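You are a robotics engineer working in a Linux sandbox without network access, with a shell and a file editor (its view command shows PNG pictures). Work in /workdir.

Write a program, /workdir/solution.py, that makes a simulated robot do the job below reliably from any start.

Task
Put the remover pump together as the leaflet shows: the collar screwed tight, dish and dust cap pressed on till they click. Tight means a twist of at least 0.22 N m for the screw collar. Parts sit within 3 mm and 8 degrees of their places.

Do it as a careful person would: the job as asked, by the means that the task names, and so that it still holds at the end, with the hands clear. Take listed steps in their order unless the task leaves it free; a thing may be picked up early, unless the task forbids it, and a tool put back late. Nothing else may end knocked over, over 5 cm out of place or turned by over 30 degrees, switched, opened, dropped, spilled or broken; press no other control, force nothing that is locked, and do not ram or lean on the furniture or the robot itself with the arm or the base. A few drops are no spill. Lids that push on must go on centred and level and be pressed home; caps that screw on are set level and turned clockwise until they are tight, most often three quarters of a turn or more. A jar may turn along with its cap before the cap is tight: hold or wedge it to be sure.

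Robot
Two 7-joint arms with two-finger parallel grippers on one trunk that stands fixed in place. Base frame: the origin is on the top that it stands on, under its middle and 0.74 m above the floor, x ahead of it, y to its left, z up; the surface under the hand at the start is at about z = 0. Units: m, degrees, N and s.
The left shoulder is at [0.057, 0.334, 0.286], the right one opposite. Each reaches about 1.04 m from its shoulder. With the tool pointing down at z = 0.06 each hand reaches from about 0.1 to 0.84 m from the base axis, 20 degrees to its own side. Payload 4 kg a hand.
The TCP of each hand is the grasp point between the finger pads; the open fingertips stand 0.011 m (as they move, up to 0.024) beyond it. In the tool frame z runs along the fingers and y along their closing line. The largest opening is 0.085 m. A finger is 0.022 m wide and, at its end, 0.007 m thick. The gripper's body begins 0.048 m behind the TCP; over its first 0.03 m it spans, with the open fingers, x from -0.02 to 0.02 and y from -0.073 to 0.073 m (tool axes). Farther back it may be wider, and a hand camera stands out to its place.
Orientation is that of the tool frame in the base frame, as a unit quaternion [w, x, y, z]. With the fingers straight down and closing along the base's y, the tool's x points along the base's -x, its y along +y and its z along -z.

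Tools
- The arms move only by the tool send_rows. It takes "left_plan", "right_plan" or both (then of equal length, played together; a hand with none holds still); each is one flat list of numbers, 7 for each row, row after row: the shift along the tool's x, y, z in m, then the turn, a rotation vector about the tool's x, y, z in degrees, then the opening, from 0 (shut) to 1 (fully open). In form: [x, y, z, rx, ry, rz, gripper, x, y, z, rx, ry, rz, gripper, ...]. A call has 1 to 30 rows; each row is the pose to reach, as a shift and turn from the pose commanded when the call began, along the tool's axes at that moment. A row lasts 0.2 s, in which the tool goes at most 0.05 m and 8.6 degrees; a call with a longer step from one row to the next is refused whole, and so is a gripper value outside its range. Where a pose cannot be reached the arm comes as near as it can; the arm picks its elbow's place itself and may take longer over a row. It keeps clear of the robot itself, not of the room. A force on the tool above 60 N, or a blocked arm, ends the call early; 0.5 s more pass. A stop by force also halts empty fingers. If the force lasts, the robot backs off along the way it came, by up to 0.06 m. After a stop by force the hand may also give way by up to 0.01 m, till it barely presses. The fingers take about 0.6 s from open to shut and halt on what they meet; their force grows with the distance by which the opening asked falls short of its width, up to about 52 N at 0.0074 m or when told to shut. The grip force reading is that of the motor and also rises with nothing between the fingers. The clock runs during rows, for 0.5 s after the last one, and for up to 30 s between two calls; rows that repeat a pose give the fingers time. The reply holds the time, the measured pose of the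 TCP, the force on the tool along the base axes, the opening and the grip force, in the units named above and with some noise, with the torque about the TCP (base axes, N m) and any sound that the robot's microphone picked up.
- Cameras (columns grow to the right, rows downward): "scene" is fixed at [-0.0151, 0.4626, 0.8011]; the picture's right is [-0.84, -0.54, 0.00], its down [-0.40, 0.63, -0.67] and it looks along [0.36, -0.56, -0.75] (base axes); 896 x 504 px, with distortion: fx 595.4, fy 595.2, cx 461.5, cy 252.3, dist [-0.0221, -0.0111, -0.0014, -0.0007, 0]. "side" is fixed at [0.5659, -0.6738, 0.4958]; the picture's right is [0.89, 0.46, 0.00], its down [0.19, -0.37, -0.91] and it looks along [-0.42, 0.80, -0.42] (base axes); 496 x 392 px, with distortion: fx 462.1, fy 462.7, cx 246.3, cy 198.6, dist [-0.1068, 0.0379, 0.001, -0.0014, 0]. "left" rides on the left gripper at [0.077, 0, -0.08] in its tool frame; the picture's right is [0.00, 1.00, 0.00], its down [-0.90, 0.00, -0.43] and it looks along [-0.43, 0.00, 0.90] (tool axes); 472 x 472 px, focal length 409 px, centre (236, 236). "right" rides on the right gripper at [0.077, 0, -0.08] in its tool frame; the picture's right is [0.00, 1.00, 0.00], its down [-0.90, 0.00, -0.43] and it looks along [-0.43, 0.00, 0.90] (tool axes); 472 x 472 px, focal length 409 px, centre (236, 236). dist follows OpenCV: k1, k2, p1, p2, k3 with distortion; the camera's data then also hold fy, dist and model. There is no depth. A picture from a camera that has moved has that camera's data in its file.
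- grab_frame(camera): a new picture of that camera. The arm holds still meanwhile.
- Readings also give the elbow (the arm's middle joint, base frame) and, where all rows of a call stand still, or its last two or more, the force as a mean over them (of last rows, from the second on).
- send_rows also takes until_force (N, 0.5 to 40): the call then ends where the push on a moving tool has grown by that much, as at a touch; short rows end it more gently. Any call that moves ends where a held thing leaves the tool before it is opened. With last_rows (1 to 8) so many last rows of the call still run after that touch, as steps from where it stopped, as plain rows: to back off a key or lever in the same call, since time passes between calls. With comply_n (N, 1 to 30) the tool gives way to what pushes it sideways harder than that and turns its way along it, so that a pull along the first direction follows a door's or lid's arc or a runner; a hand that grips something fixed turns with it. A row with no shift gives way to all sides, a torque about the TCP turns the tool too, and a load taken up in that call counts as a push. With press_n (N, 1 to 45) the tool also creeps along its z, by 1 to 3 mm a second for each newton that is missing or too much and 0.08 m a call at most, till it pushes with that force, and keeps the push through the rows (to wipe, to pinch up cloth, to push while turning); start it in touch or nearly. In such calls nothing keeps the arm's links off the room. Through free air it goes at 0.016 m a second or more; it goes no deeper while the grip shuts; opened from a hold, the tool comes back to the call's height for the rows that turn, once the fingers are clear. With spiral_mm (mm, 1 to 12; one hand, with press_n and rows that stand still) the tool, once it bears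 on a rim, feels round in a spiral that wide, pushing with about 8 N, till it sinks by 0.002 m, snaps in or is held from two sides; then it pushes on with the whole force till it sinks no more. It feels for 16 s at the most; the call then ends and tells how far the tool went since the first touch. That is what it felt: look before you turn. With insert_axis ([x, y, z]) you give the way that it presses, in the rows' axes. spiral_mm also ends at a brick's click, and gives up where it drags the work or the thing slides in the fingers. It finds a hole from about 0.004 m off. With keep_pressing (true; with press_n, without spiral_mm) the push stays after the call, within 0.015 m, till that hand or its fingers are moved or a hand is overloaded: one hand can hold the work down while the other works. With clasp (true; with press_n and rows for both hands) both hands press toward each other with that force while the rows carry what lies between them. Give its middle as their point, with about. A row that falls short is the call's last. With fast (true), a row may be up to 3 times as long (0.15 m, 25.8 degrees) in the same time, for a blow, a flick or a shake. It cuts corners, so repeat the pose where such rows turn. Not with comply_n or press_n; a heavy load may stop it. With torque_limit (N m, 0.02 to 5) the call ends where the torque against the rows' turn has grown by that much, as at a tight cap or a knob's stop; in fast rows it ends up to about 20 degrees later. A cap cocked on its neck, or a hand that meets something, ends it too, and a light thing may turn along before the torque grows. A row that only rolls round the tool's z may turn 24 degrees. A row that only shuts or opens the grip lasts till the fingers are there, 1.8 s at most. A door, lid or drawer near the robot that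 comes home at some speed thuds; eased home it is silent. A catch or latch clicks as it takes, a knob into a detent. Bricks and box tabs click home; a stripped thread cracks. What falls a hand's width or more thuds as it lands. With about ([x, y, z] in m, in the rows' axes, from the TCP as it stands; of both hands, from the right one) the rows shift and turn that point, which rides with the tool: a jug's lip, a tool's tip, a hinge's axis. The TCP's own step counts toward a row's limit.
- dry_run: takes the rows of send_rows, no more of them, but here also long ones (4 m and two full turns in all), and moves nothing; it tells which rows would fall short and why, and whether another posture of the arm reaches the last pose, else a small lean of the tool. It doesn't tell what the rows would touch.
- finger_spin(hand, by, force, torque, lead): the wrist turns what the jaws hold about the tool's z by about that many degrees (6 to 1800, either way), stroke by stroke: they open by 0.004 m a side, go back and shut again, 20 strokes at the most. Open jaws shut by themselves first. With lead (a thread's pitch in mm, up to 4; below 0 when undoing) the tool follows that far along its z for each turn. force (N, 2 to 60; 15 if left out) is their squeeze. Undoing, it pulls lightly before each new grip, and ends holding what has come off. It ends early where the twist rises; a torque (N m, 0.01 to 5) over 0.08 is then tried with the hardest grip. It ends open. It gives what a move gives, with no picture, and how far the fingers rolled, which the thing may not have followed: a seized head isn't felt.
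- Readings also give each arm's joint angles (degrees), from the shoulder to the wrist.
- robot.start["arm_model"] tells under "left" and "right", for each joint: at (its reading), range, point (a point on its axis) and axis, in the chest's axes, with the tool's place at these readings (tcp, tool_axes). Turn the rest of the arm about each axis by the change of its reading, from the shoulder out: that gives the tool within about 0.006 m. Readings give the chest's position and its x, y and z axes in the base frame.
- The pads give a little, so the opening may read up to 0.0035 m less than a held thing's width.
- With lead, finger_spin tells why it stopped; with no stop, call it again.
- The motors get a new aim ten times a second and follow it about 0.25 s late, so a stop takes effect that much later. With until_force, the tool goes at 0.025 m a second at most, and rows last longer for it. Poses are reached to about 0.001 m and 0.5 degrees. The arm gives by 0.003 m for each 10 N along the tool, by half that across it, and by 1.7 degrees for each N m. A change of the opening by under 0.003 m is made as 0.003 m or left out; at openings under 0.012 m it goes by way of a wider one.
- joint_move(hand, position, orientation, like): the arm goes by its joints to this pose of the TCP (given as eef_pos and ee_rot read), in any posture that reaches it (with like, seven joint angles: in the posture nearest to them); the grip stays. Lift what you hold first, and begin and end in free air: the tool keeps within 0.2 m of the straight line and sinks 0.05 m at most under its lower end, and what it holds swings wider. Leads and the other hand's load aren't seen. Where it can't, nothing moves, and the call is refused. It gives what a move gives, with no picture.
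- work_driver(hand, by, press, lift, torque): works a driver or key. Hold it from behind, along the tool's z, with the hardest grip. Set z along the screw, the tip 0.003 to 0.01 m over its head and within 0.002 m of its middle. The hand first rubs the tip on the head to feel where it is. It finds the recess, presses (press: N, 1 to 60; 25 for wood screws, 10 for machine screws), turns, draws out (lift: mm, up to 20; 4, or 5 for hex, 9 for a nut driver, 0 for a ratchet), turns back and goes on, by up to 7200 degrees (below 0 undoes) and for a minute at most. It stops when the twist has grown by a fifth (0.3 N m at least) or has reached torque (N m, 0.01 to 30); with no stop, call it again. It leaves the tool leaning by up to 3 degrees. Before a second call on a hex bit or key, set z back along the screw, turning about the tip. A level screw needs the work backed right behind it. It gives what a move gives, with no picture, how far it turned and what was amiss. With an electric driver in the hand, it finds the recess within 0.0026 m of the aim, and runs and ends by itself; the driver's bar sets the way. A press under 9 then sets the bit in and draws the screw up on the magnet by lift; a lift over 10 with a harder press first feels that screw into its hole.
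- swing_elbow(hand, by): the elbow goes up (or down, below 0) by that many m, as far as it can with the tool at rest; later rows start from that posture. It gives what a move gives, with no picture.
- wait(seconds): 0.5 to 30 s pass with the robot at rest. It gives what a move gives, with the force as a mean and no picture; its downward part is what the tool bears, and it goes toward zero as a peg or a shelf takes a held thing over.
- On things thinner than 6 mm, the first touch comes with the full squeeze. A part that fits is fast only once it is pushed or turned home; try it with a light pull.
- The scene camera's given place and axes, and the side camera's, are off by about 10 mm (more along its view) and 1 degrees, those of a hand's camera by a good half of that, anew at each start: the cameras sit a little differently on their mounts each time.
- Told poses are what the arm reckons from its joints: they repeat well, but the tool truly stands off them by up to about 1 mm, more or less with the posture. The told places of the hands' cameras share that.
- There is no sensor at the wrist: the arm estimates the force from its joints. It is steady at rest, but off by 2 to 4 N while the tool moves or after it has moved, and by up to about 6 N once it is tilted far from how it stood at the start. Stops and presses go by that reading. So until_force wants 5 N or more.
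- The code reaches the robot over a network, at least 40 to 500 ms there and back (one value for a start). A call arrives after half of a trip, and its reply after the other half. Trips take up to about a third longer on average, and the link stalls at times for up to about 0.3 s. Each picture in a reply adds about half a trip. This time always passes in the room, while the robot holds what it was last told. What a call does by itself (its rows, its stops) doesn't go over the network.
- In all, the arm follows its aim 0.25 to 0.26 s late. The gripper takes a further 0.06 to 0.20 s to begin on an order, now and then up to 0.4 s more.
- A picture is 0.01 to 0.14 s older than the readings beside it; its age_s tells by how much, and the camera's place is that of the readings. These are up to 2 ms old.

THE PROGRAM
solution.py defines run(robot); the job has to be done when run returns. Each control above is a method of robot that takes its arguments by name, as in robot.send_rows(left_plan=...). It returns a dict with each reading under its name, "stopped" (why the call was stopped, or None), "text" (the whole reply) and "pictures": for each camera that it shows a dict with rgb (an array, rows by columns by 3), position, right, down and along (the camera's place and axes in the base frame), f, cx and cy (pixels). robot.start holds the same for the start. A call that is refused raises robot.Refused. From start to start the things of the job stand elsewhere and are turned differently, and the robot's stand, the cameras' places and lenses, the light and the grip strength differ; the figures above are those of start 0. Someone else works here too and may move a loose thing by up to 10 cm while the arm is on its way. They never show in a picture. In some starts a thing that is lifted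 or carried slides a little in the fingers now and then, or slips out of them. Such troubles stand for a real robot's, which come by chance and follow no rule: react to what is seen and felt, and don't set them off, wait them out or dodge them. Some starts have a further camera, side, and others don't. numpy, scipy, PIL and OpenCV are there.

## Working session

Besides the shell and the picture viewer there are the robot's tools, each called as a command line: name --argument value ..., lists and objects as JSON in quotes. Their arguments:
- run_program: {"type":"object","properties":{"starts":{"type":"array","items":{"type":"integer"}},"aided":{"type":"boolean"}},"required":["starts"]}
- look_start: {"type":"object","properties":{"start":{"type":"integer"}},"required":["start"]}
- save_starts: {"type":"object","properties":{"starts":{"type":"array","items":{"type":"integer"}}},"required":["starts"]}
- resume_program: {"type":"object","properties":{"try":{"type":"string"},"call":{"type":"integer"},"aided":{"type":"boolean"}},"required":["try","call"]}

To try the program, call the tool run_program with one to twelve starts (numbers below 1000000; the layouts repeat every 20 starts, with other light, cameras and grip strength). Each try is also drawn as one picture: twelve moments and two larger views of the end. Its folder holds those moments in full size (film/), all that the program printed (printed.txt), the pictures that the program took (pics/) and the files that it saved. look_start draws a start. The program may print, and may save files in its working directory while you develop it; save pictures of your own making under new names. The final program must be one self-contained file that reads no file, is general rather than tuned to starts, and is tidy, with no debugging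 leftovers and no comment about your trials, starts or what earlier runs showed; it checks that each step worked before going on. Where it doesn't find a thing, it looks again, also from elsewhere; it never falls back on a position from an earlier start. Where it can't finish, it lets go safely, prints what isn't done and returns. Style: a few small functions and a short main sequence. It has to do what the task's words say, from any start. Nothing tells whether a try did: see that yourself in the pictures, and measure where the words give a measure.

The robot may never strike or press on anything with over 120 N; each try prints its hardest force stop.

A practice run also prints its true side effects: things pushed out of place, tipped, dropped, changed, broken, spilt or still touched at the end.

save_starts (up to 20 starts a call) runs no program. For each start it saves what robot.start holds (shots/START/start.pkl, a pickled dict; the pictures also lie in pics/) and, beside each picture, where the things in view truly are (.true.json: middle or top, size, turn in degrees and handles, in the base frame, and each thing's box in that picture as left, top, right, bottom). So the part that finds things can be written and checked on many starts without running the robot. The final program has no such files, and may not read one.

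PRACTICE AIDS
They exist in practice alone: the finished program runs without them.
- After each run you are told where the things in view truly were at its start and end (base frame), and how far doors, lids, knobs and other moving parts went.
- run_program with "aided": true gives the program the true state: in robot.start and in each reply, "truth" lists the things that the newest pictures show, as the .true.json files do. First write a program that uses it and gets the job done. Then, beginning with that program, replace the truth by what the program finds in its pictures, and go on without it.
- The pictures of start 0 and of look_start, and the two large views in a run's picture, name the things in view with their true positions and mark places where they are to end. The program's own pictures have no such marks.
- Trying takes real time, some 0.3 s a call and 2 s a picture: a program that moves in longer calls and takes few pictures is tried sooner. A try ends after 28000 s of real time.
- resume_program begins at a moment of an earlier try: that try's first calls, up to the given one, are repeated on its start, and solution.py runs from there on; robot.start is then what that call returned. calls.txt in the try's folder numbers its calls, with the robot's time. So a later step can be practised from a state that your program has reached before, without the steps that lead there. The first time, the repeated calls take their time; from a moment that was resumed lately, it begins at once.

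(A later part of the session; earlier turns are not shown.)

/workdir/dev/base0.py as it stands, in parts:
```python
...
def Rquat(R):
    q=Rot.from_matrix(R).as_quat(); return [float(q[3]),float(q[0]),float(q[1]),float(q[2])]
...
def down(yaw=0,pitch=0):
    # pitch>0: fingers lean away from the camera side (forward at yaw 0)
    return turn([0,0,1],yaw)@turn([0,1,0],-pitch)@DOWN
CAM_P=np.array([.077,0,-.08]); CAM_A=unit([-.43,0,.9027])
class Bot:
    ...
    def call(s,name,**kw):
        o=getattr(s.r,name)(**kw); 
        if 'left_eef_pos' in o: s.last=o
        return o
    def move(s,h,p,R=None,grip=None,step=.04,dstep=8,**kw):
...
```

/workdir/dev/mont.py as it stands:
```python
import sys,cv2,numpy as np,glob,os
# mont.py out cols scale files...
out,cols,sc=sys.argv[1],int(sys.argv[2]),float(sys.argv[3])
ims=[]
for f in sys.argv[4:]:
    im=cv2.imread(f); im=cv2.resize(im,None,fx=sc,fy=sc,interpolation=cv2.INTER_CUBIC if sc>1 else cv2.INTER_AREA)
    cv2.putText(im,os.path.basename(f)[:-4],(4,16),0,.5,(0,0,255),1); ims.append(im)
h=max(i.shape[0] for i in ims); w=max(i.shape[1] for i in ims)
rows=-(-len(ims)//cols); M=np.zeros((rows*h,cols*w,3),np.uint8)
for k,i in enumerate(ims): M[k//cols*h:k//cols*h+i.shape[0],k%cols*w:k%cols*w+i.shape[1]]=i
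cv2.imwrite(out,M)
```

View /workdir/v/a.png

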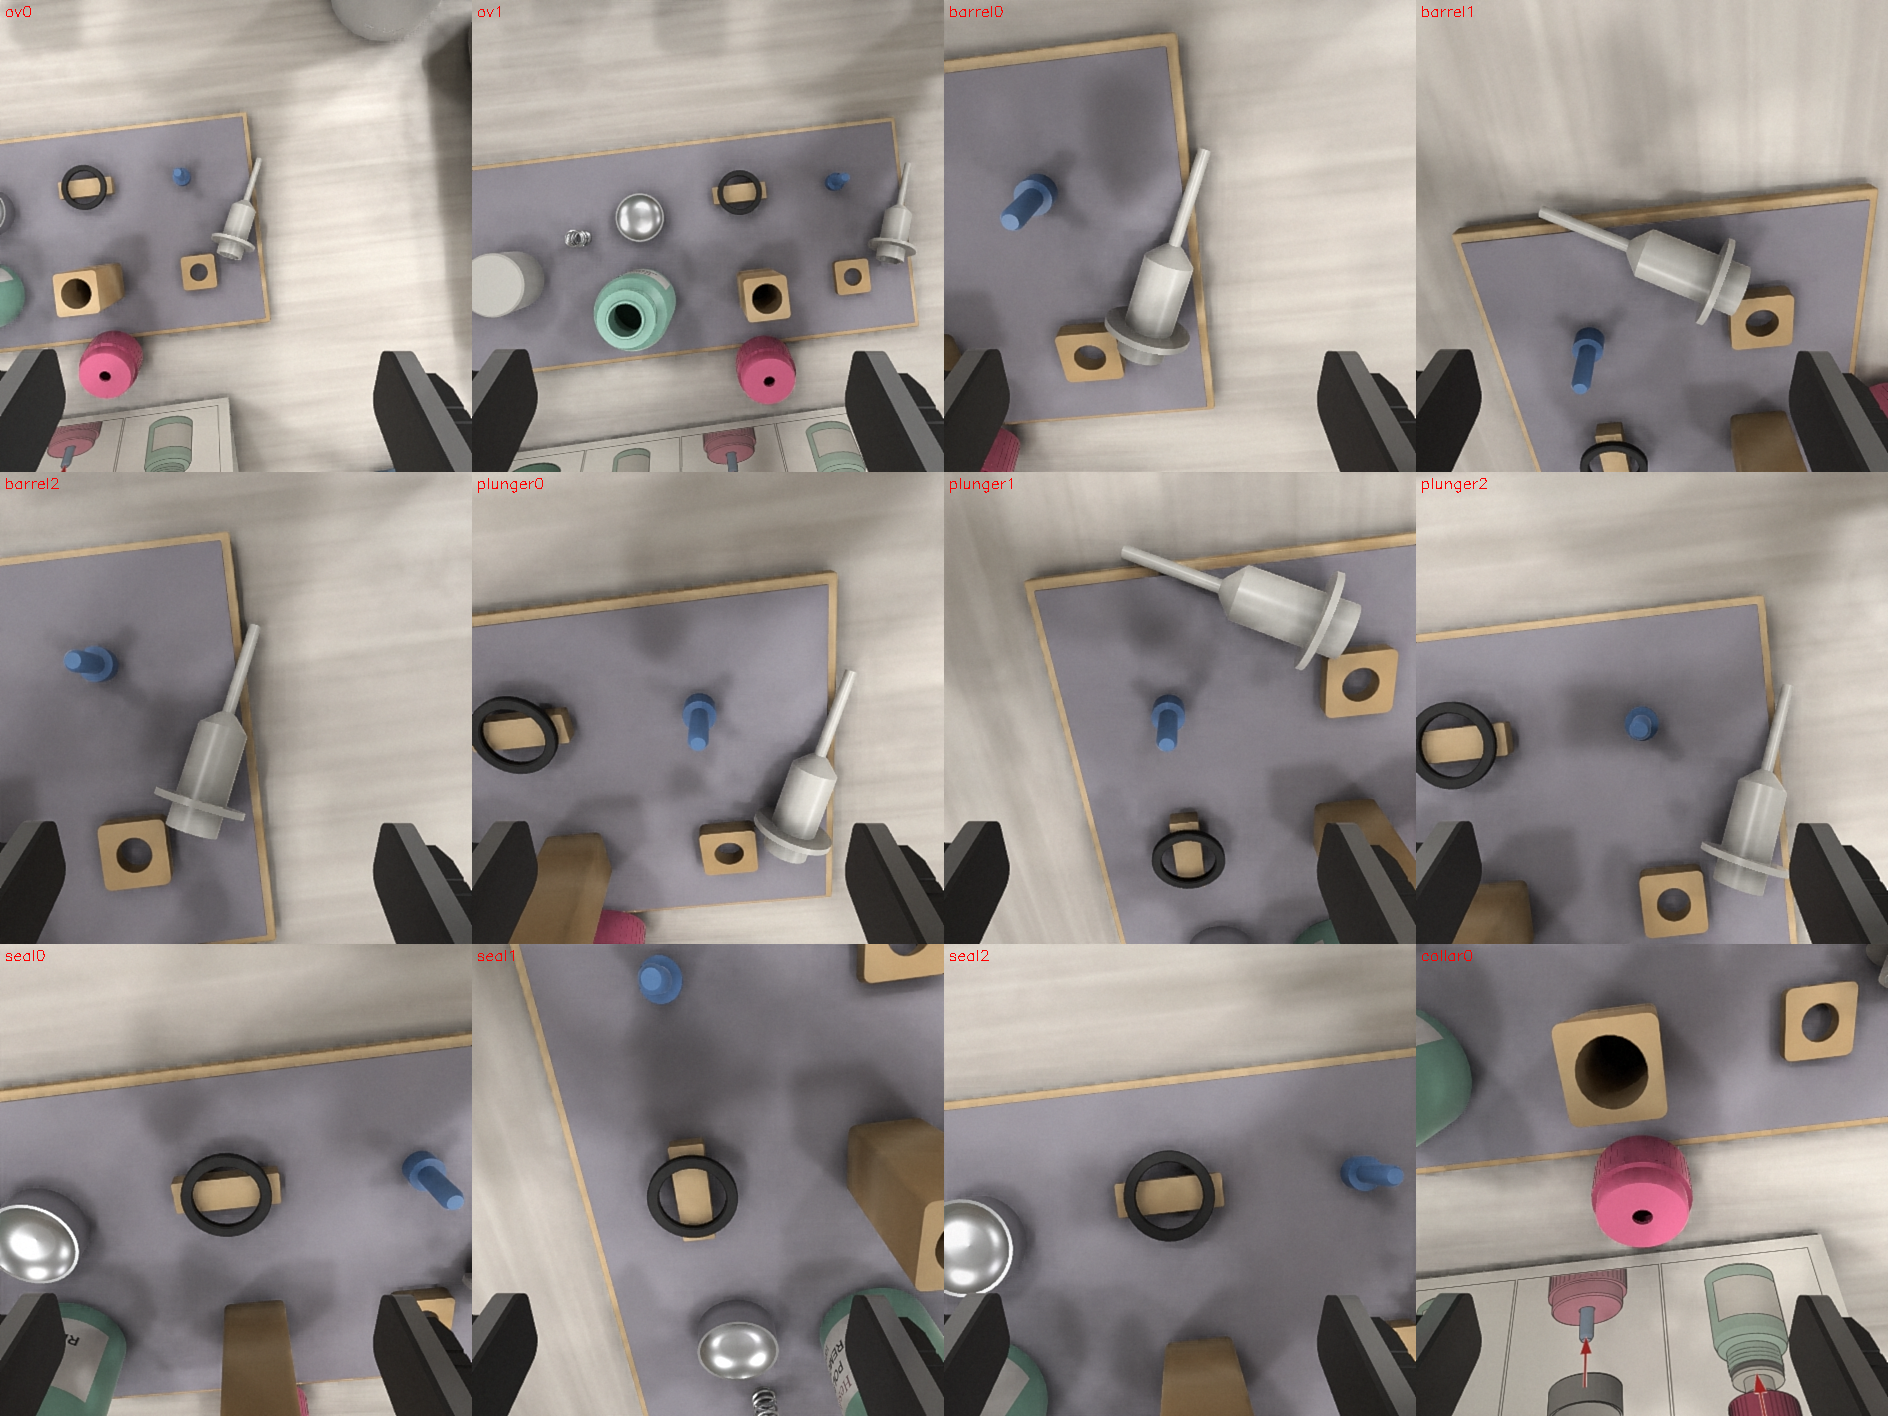

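View /workdir/v/b.png

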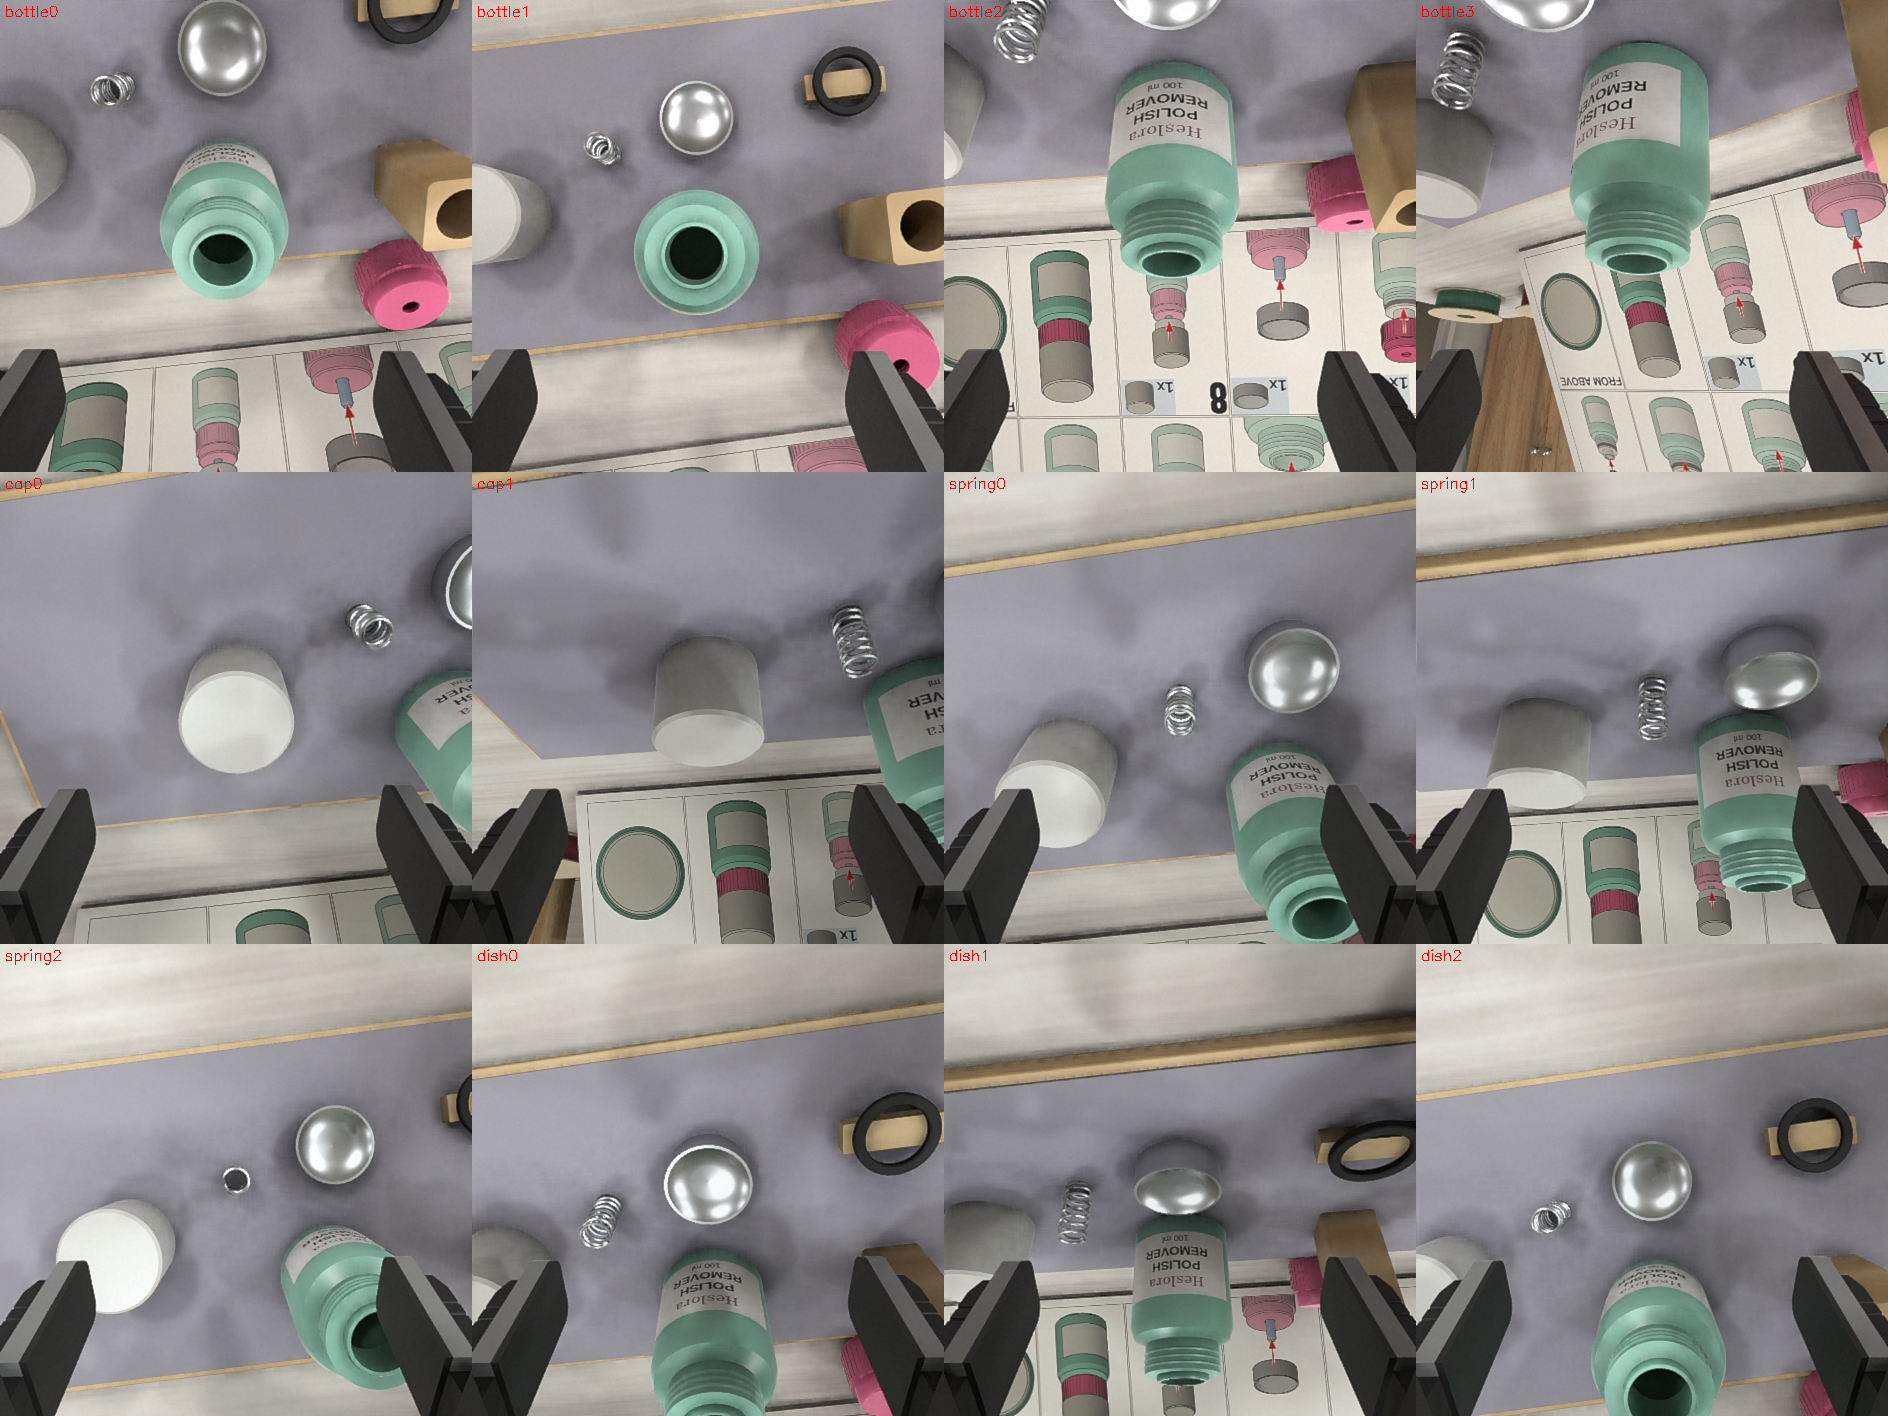

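```bash
cd /workdir; python3 -c "
import pickle
for s in range(20):
    d=pickle.load(open(f'shots/{s}/start.pkl','rb')); print(s,[(p['f'],p['cx'],p['cy']) for c,p in d['pictures'].items() if c in('left','right')],d['left_joint angles'],d['right_joint angles'])
" | head -8; cat > dev/e3.py <<'EOF'
def run(robot):
    b=Bot(robot)
    def shot(h,name):
        o=b.shot(h,name); o['state']=b.last; o['name']=name
    b.move('left',[.3,.35,.3],down())
    tgt=np.array([.3,-.05,.2])
    for i in range(6): b.move('right',tgt,down())
    for i in range(2):
        o=b.call('wait',seconds=1.0); print(o['right_eef_pos'],o['right_ee_rot'],o['right_force'])
    for d in (.0002,.0002,.0002,.0002,.0005,.0005,-.0005,-.0005,-.0005,-.001,.001,.003,-.003):
        o=b.call('send_rows',right_plan=[d,0,0,0,0,0,1]); print(d,o['right_eef_pos'],o['right_ee_rot'],o['right_force'])
    for d in (.0002,.0002,.0002,.0002,.0005,.0005,-.0005,-.0005,-.0005,-.001,.001,.003,-.003):
        o=b.call('send_rows',right_plan=[0,d,0,0,0,0,1]); print(d,o['right_eef_pos'],o['right_ee_rot'],o['right_force'])
    o=b.call('dry_run',left_plan=[0,0,0,0,0,90,1,0,0,.9,0,0,90,1]); print({k:v for k,v in o.items() if k!='truth'})
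    R=down(-90,64.5); 
    p=np.array([.3,-.05,.28])-R@(CAM_P+CAM_A*.36)
    o=b.call('joint_move',hand='left',position=list(p),orientation=Rquat(R)); print(o['text'])
    shot('left','g0')
    b.move('right',tgt,down(90)); shot('left','g1')
    b.move('right',tgt,down(90),grip=.5); b.move('right',tgt,down(90),grip=.5); shot('left','g2');shot('right','f1')
    b.move('right',tgt,down(90),grip=0); b.move('right',tgt,down(90),grip=0); shot('left','g3');shot('right','f2')
    b.move('right',tgt,down(180),grip=0); shot('left','g4')
    shot('side','s')
    pickle.dump(b.log,open('log.pkl','wb'))
EOF
cat dev/base0.py dev/e3.py > solution.py
```

```text
0 [(408.9, 236.0, 236.0), (408.9, 236.0, 236.0)] [-40.2, 30.9, -93.1, 89.0, 30.8, 92.4, 128.0] [-27.5, 30.4, -64.7, 82.6, 27.3, 84.0, 143.1]
1 [(408.9, 236.0, 236.0), (408.9, 236.0, 236.0)] [-28.5, 26.3, -50.4, 86.5, 20.5, 76.9, 156.5] [39.7, 14.9, -3.1, 73.7, 0.8, 91.4, 137.4]
2 [(408.9, 236.0, 236.0), (408.9, 236.0, 236.0)] [24.4, 0.8, -5.7, 90.6, 0.1, 88.6, 150.0] [-0.8, 23.1, -42.4, 85.6, 15.7, 77.5, 137.4]
3 [(408.9, 236.0, 236.0), (408.9, 236.0, 236.0)] [124.4, -30.8, 80.3, 104.4, 30.6, 82.5, 129.9] [27.4, 13.0, -15.4, 85.6, 3.4, 81.9, 137.1]
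4 [(408.9, 236.0, 236.0), (408.9, 236.0, 236.0)] [-2.1, 19.0, -37.3, 89.8, 11.8, 75.1, 143.2] [-16.3, 31.6, -54.1, 81.9, 25.7, 79.4, 141.6]
5 [(408.9, 236.0, 236.0), (408.9, 236.0, 236.0)] [9.7, 6.6, -27.5, 88.4, 3.1, 85.7, 142.8] [-26.7, 18.0, -62.8, 88.5, 16.0, 83.3, 143.2]
6 [(408.9, 236.0, 236.0), (408.9, 236.0, 236.0)] [24.4, 0.6, -5.5, 91.2, 0.0, 88.3, 150.2] [-0.6, 18.1, -36.3, 84.2, 10.8, 81.1, 144.0]
7 [(408.9, 236.0, 236.0), (408.9, 236.0, 236.0)] [-39.1, 33.9, -93.2, 93.7, 33.8, 88.7, 124.4] [-3.4, 18.6, -40.3, 84.4, 12.1, 81.3, 142.8]
```

run_program --starts '[0]'

```text
start 0: the program ran to its end; ended at 51 s after 51 calls; force stops 0; side effects: none; picture: runs/004_start0/film.png
truly, at the start (base frame, m): neck seal middle [0.236, 0.081, 0.02], turned -83.0 degrees; pump barrel middle [0.25, 0.212, 0.019], turned 69.0 degrees; coil spring middle [0.274, -0.05, 0.024], turned 60.0 degrees; pump plunger middle [0.226, 0.16, 0.026], turned -83.0 degrees; screw collar middle [0.381, 0.103, 0.021], turned 92.0 degrees; pump dish middle [0.256, 0.0, 0.018], turned 13.0 degrees; dust cap middle [0.309, -0.107, 0.03], turned 167.0 degrees; ribbon reel middle [0.618, -0.286, 0.015], turned 7.0 degrees; remover pump leaflet middle [0.538, 0.005, 0.133], turned -82.0 degrees; ribbon reel middle [0.594, -0.42, 0.015], turned 7.0 degrees; pump bottle middle [0.326, 0.001, 0.051], turned -83.0 degrees; wrapping paper pack middle [0.522, 0.458, 0.016], turned -80.0 degrees; small work board middle [0.286, -0.004, 0.037], turned -83.0 degrees
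truly, at the end (base frame, m): neck seal middle [0.236, 0.081, 0.02], turned -83.0 degrees; pump barrel middle [0.25, 0.212, 0.019], turned 69.0 degrees; coil spring middle [0.274, -0.05, 0.024], turned 60.0 degrees; pump plunger middle [0.226, 0.16, 0.026], turned -83.0 degrees; screw collar middle [0.381, 0.103, 0.021], turned 92.0 degrees; pump dish middle [0.256, 0.0, 0.018], turned 13.0 degrees; dust cap middle [0.309, -0.107, 0.03], turned 167.0 degrees; pump bottle middle [0.326, 0.001, 0.051], turned -83.0 degrees; small work board middle [0.286, -0.004, 0.037], turned -83.0 degrees; remover pump leaflet middle [0.538, 0.005, 0.133], turned -82.0 degrees; ribbon reel middle [0.618, -0.286, 0.015], turned 7.0 degrees

0.0002 [0.2991, -0.0497, 0.1997] [-0.002, 0.0, 1.0, 0.002] [0.1, 0.1, 0.5]
0.0002 [0.2991, -0.0497, 0.1997] [-0.002, 0.0, 1.0, 0.002] [0.2, 0.1, 0.4]
0.0002 [0.2991, -0.0497, 0.1997] [-0.002, 0.0, 1.0, 0.002] [0.2, 0.0, 0.4]
0.0002 [0.2992, -0.0497, 0.1997] [-0.002, 0.0, 1.0, 0.002] [0.3, 0.1, 0.5]
0.0005 [0.3001, -0.0492, 0.1999] [-0.002, 0.0, 1.0, 0.002] [0.6, 0.4, 0.2]
0.0005 [0.2996, -0.0482, 0.1994] [-0.001, 0.0, 1.0, 0.002] [-0.1, 0.4, 0.3]
-0.0005 [0.2996, -0.0483, 0.1994] [-0.002, 0.0, 1.0, 0.002] [0.0, 0.3, 0.3]
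-0.0005 [0.3002, -0.049, 0.1996] [-0.002, 0.0, 1.0, 0.002] [0.2, 0.0, -0.2]
-0.0005 [0.2993, -0.0495, 0.1997] [-0.002, 0.0, 1.0, 0.002] [0.3, 0.3, -0.5]
-0.001 [0.2997, -0.0507, 0.1996] [-0.002, 0.0, 1.0, 0.002] [0.4, 0.2, -0.5]
0.001 [0.2991, -0.0499, 0.1996] [-0.001, 0.0, 1.0, 0.002] [0.4, 1.0, -0.7]
0.003 [0.2994, -0.047, 0.1999] [-0.001, 0.0, 1.0, 0.002] [0.8, -0.3, -0.9]
-0.003 [0.2996, -0.0492, 0.1994] [-0.002, 0.0, 1.0, 0.002] [1.5, 0.3, -0.2]
{'stopped': None, 'text': 'left hand would fall short: row 1, 2 (row 1: joint 6, 7 at its end (1 is at the shoulder); short by 0.001 m and 5.0 degrees; no clear posture reaches the last pose from here)', 'left hand would fall short': 'row 1, 2 (row 1: joint 6, 7 at its end (1 is at the shoulder); short by 0.001 m and 5.0 degrees; no clear posture reaches the last pose from here)', 'pictures': {}}
time: 41.3
left_eef_pos: [0.2999, 0.2044, 0.3148]
left_ee_rot: [0.377, 0.597, 0.599, -0.376]
left_force: [-1.7, 0.1, 1.4]
left_moment: [0.23, -0.01, 0.34]
left_grip_width: 0.0851
left_grip_force: 0.1
left_joint angles: [-57.1, 14.8, -28.7, 128.9, -47.5, 81.7, -36.3]
left_elbow: [0.1119, 0.421, 0.6929]
right_eef_pos: [0.2997, -0.0491, 0.1995]
right_ee_rot: [-0.002, 0.0, 1.0, 0.002]
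right_force: [1.5, 0.5, -0.3]
right_moment: [-0.22, 0.29, -0.05]
right_grip_width: 0.0851
right_grip_force: 0.0
right_joint angles: [5.6, 27.3, -60.7, 108.5, 27.2, 60.2, 102.3]
right_elbow: [0.248, -0.32, 0.6619]
chest position: [-0.0001, 0.0, 0.2858]
chest axes: [[1.0, 0.0, 0.0], [0.0, 1.0, 0.0], [0.0, 0.0, 1.0]]
right move [ 0.3  -0.05  0.2 ] err [-0.2 -1.2  0.9] 0.23 None [] 44.5
right move [ 0.3  -0.05  0.2 ] err [-0.1  0.7 -0.8] 0.4 None [] 45.9
right move [ 0.3  -0.05  0.2 ] err [ 0.7 -0.4  0.4] 0.16 None [] 46.7
right move [ 0.3  -0.05  0.2 ] err [0.  0.9 0.2] 0.16 None [] 48.3
right move [ 0.3  -0.05  0.2 ] err [-0.3 -0.9 -0.5] 0.16 None [] 49.1
right move [ 0.3  -0.05  0.2 ] err [-1.8 -0.6 -0.9] 56.72 None [] 51.1
```

```bash
cd /workdir; d=$(ls -d runs/* | tail -1); python3 dev/mont.py v/a.png 4 1 $d/g?.png $d/f?.png $d/s.png; head -c 3000 $d/printed.txt
```

```text
left move [0.3  0.35 0.3 ] err [-0.1  0.4  0.2] 0.26 None [] 1.8
right move [ 0.3  -0.05  0.2 ] err [-0.5 -0.2 -0.2] 0.11 None [] 4.1
right move [ 0.3  -0.05  0.2 ] err [0.3 0.  0. ] 0.16 None [] 4.9
right move [ 0.3  -0.05  0.2 ] err [ 0.3  0.  -0.1] 0.36 None [] 5.7
right move [ 0.3  -0.05  0.2 ] err [-0.2  0.9  0.6] 0.26 None [] 6.5
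right move [ 0.3  -0.05  0.2 ] err [ 0.  -0.6 -0.2] 0.26 None [] 7.3
right move [ 0.3  -0.05  0.2 ] err [ 0.  -0.4  0. ] 0.32 None [] 8.1
[0.3, -0.0503, 0.2] [-0.002, 0.0, 1.0, 0.002] [-0.1, 0.2, -0.5]
[0.3, -0.0503, 0.2] [-0.002, 0.0, 1.0, 0.002] [-0.2, 0.2, -0.5]
0.0002 [0.3, -0.0503, 0.2] [-0.002, 0.0, 1.0, 0.002] [-0.1, 0.1, -0.5]
0.0002 [0.3, -0.0504, 0.2] [-0.002, 0.0, 1.0, 0.002] [-0.1, 0.2, -0.5]
0.0002 [0.2994, -0.0496, 0.2002] [-0.001, 0.0, 1.0, 0.002] [0.0, -0.2, 0.1]
0.0002 [0.2994, -0.0497, 0.2002] [-0.002, 0.0, 1.0, 0.002] [0.0, -0.3, 0.1]
0.0005 [0.2986, -0.0504, 0.1998] [-0.002, 0.0, 1.0, 0.002] [0.3, 0.2, -0.1]
0.0005 [0.2986, -0.0503, 0.1999] [-0.002, 0.0, 1.0, 0.002] [0.3, 0.1, -0.1]
-0.0005 [0.2986, -0.0503, 0.1998] [-0.002, 0.0, 1.0, 0.002] [0.3, 0.1, -0.1]
-0.0005 [0.2986, -0.0503, 0.1999] [-0.002, 0.0, 1.0, 0.002] [0.4, 0.2, 0.0]
-0.0005 [0.2993, -0.0497, 0.2] [-0.002, 0.0, 1.0, 0.002] [0.5, 0.0, -0.2]
-0.001 [0.3011, -0.05, 0.1999] [-0.001, 0.0, 1.0, 0.002] [0.6, 0.0, 0.1]
0.001 [0.2998, -0.0505, 0.1998] [-0.002, 0.0, 1.0, 0.002] [0.4, -0.2, -0.2]
0.003 [0.297, -0.0499, 0.1997] [-0.001, 0.0, 1.0, 0.002] [-0.5, 0.1, -0.4]
-0.003 [0.2993, -0.0496, 0.1998] [-0.002, 0.0, 1.0, 0.002] [0.2, 0.1, 0.5]
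0.0002 [0.2991, -0.0497, 0.1997] [-0.002, 0.0, 1.0, 0.002] [0.1, 0.1, 0.5]
0.0002 [0.2991, -0.0497, 0.1997] [-0.002, 0.0, 1.0, 0.002] [0.2, 0.1, 0.4]
0.0002 [0.2991, -0.0497, 0.1997] [-0.002, 0.0, 1.0, 0.002] [0.2, 0.0, 0.4]
0.0002 [0.2992, -0.0497, 0.1997] [-0.002, 0.0, 1.0, 0.002] [0.3, 0.1, 0.5]
0.0005 [0.3001, -0.0492, 0.1999] [-0.002, 0.0, 1.0, 0.002] [0.6, 0.4, 0.2]
0.0005 [0.2996, -0.0482, 0.1994] [-0.001, 0.0, 1.0, 0.002] [-0.1, 0.4, 0.3]
-0.0005 [0.2996, -0.0483, 0.1994] [-0.002, 0.0, 1.0, 0.002] [0.0, 0.3, 0.3]
-0.0005 [0.3002, -0.049, 0.1996] [-0.002, 0.0, 1.0, 0.002] [0.2, 0.0, -0.2]
-0.0005 [0.2993, -0.0495, 0.1997] [-0.002, 0.0, 1.0, 0.002] [0.3, 0.3, -0.5]
-0.001 [0.2997, -0.0507, 0.1996] [-0.002, 0.0, 1.0, 0.002] [0.4, 0.2, -0.5]
0.001 [0.2991, -0.0499, 0.1996] [-0.001, 0.0, 1.0, 0.002] [0.4, 1.0, -0.7]
0.003 [0.2994, -0.047, 0.1999] [-0.001, 0.0, 1.0, 0.002] [0.8, -0.3, -0.9]
-0.003 [0.2996, -0.0492, 0.1994] [-0.002, 0.0, 1.0, 0.002] [1.5, 0.3, -0.2]
{'stopped': None, 'text': 'left hand would fall short: row 1, 2 (row 1: joint 6, 7 at its end (1 is at the shoulder); short by 0.001 m and 5.0 degrees; no clear posture reaches the last pose from here)', 'left hand would fall short': 'row 1, 2 (row 1: joint 6, 7 at its end (1 is at the shoulder); short by 0.001 m and 5.0 degrees; no clear posture reaches the last pose from here)', 'pictures': {}}
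time: 41.3
left_eef_pos: [0.2999, 0.2044, 
```

View /workdir/v/a.png

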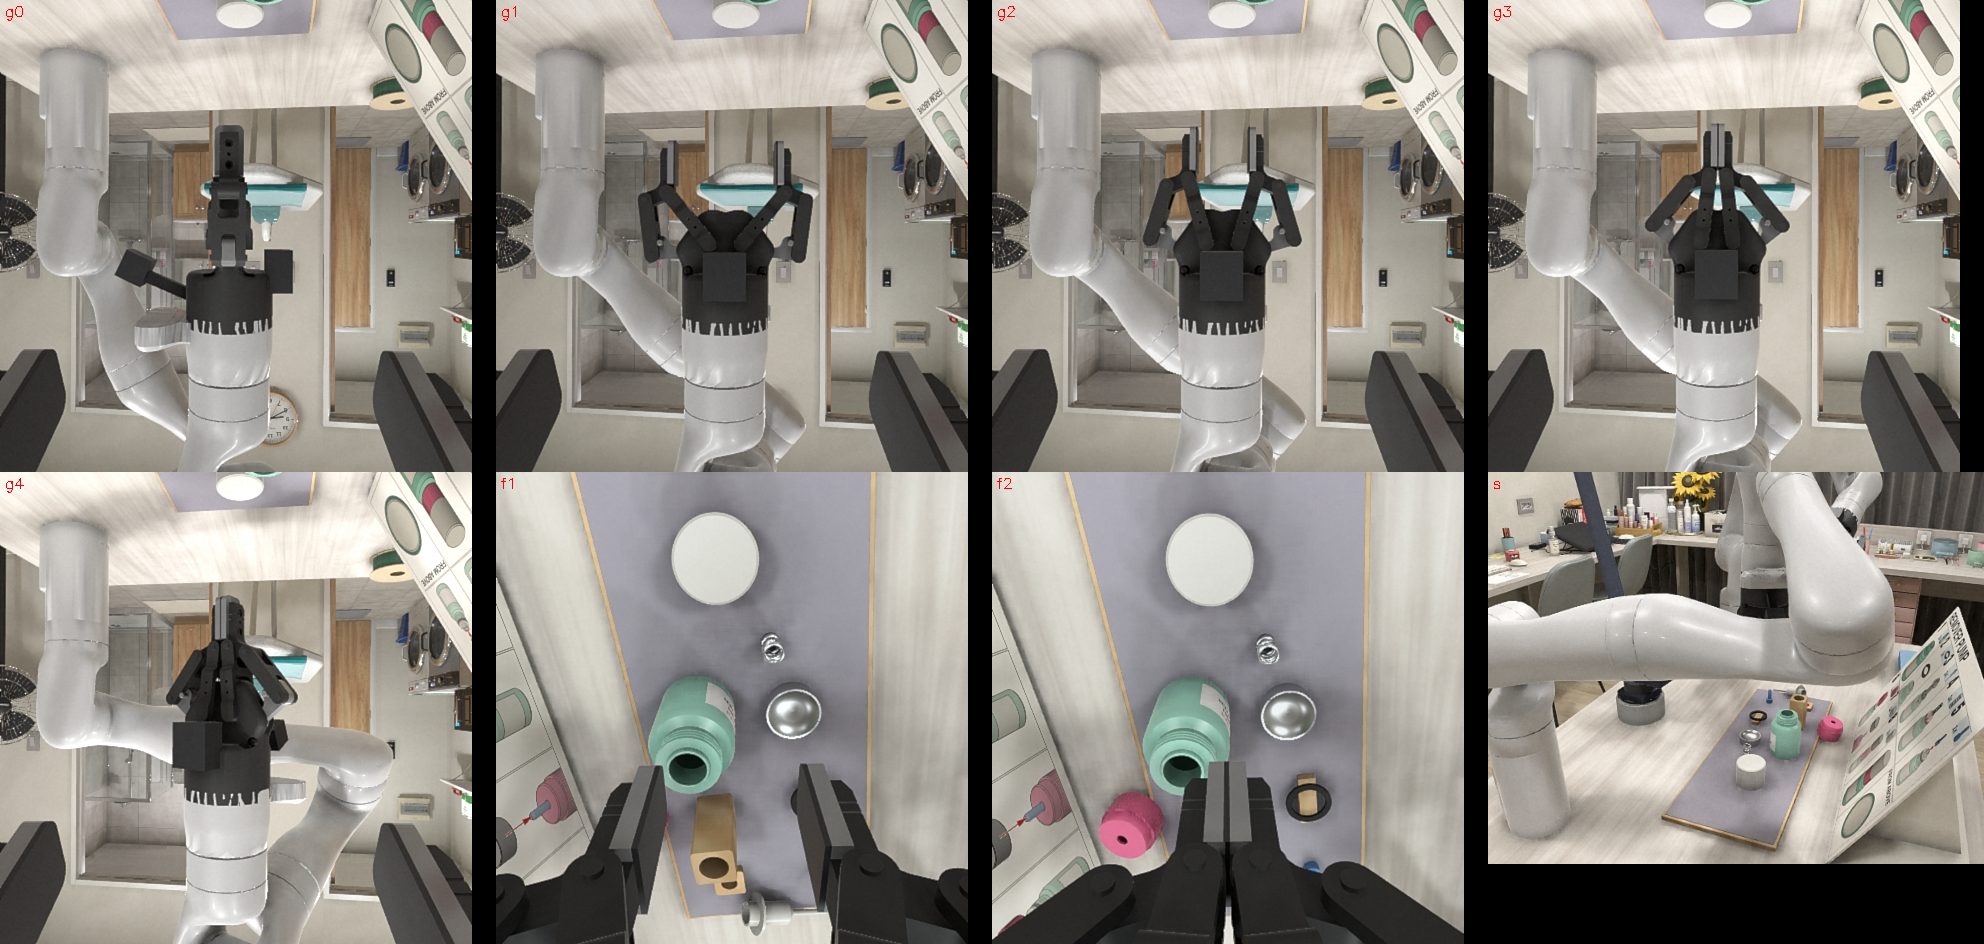

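```bash
cd /workdir; cat > dev/base1.py <<'EOF'
import numpy as np, cv2, pickle, json, time
from scipy.spatial.transform import Rotation as Rot

def unit(v):
    v=np.asarray(v,float); return v/np.linalg.norm(v)
def quatR(q): return Rot.from_quat([q[1],q[2],q[3],q[0]]).as_matrix()
def Rquat(R):
    q=Rot.from_matrix(R).as_quat(); return [float(q[3]),float(q[0]),float(q[1]),float(q[2])]
def turn(axis,deg): return Rot.from_rotvec(unit(axis)*np.radians(deg)).as_matrix()
def rvec(R): return Rot.from_matrix(R).as_rotvec(degrees=True)
def rmat(v): return Rot.from_rotvec(v,degrees=True).as_matrix()
DOWN=np.diag([-1.,1,-1]); Z=np.array([0,0,1.])
def down(yaw=0,pitch=0):
    return turn([0,0,1],yaw)@turn([0,1,0],-pitch)@DOWN
CAM_P=np.array([.077,0,-.08]); CAM_A=unit([-.43,0,.9027])
SIDE={'left':1,'right':-1}
class Bot:
    def __init__(s,robot):
        s.r=robot; s.last=robot.start; s.grip={h:min(1,robot.start[h+'_grip_width']/.085) for h in SIDE}; s.log=[]
        s.cmd={h:s.pose(h) for h in SIDE}; s.truth=robot.start.get('truth')
    def pose(s,h): return np.array(s.last[h+'_eef_pos']),quatR(s.last[h+'_ee_rot'])
    def call(s,name,**kw):
        o=getattr(s.r,name)(**kw)
        if 'left_eef_pos' in o: s.last=o
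        if 'truth' in o: s.truth=o['truth']
        return o
    def T(s,n):
        for t in s.truth:
            if n in t['name'] and 'leaflet' not in t['name']: return t
    def brief(s,h,o):
        std=('time','left_','right_','chest','left joints','right joints')
        extra=[l for l in o['text'].split('\n') if not l.startswith(std)]
        return f"t={o['time']} p={o[h+'_eef_pos']} F={o[h+'_force']} M={o[h+'_moment']} w={o[h+'_grip_width']} gf={o[h+'_grip_force']} {extra}"
    def rows(s,h,rows,tag='rows',**kw):
        o=s.call('send_rows',**{h+'_plan':[float(x) for r in rows for x in r]},**kw)
        s.grip[h]=rows[-1][6]; s.cmd[h]=s.pose(h); print(h,tag,s.brief(h,o)); return o
    def move(s,h,p,R=None,grip=None,step=.045,dstep=8,hold=0,**kw):
        p=np.asarray(p,float)
        if grip is not None: s.grip[h]=grip
        for it in range(6):
            p0,R0=s.cmd[h]
            if R is None: R=R0
            d=R0.T@(p-p0); rv=rvec(R0.T@R)
            n=max(1,int(np.ceil(max(np.linalg.norm(d)/step,np.linalg.norm(rv)/dstep))))
            rows=[]; m=min(n,30)
            for i in list(range(1,m+1))+[m]*min(hold,30-m): rows+=[*(d*i/n),*(rv*i/n),s.grip[h]]
            o=s.call('send_rows',**{h+'_plan':[float(x) for x in rows]},**kw)
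            pc,Rc=p0+R0@d*m/n,R0@rmat(rv*m/n); p1,R1=s.pose(h)
            if o['stopped'] or 'press_n' in kw or np.linalg.norm(p1-pc)>.004 or np.linalg.norm(rvec(Rc.T@R1))>2: s.cmd[h]=(p1,R1)
            else: s.cmd[h]=(pc+.15*(p1-pc),Rc@rmat(.15*rvec(Rc.T@R1)))
            if n<=30 or o['stopped']: break
        print(h,'move err',np.round((p1-p)*1e3,1),round(np.linalg.norm(rvec(R1.T@R)),2),s.brief(h,o),o[h+'_joint angles'])
        return o
    def look(s,h,target,dist,yaw,pitch):
        R=down(yaw,pitch); return s.move(h,np.asarray(target)-R@(CAM_P+CAM_A*dist),R)
    def shot(s,cam,name=None):
        o=s.call('grab_frame',camera=cam); o['state']=s.last; o['name']=name; s.log.append(o)
        if name: cv2.imwrite(name+'.png',o['pictures'][cam]['rgb'][...,::-1])
        return o
    def save(s): pickle.dump(s.log,open('log.pkl','wb'))
EOF
cat > dev/e4.py <<'EOF'
def run(robot):
    b=Bot(robot)
    B=np.array(b.T('bottle')['centre'])
    import builtins
    for h,s in SIDE.items():
        p,R=b.pose(h); b.move(h,[.33,s*.3,max(p[2],.32)],down())
    for h,s in SIDE.items():
        b.look(h,[.31,s*.24,0],.38,0,-25); b.shot(h,h+'0')
        b.look(h,[.31,s*.04,0],.38,0,-25); b.shot(h,h+'1')
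        for k,yaw in enumerate((0,90,180)):
            b.move(h,[B[0]-.02,B[1]+s*.03,.19],down(s*yaw)); b.shot(h,h+str(k+2))
        b.move(h,[.3,s*.33,.28],down(s*90))
    b.save()
EOF
cat dev/base1.py dev/e4.py > solution.py
```

```text
(no output)
```

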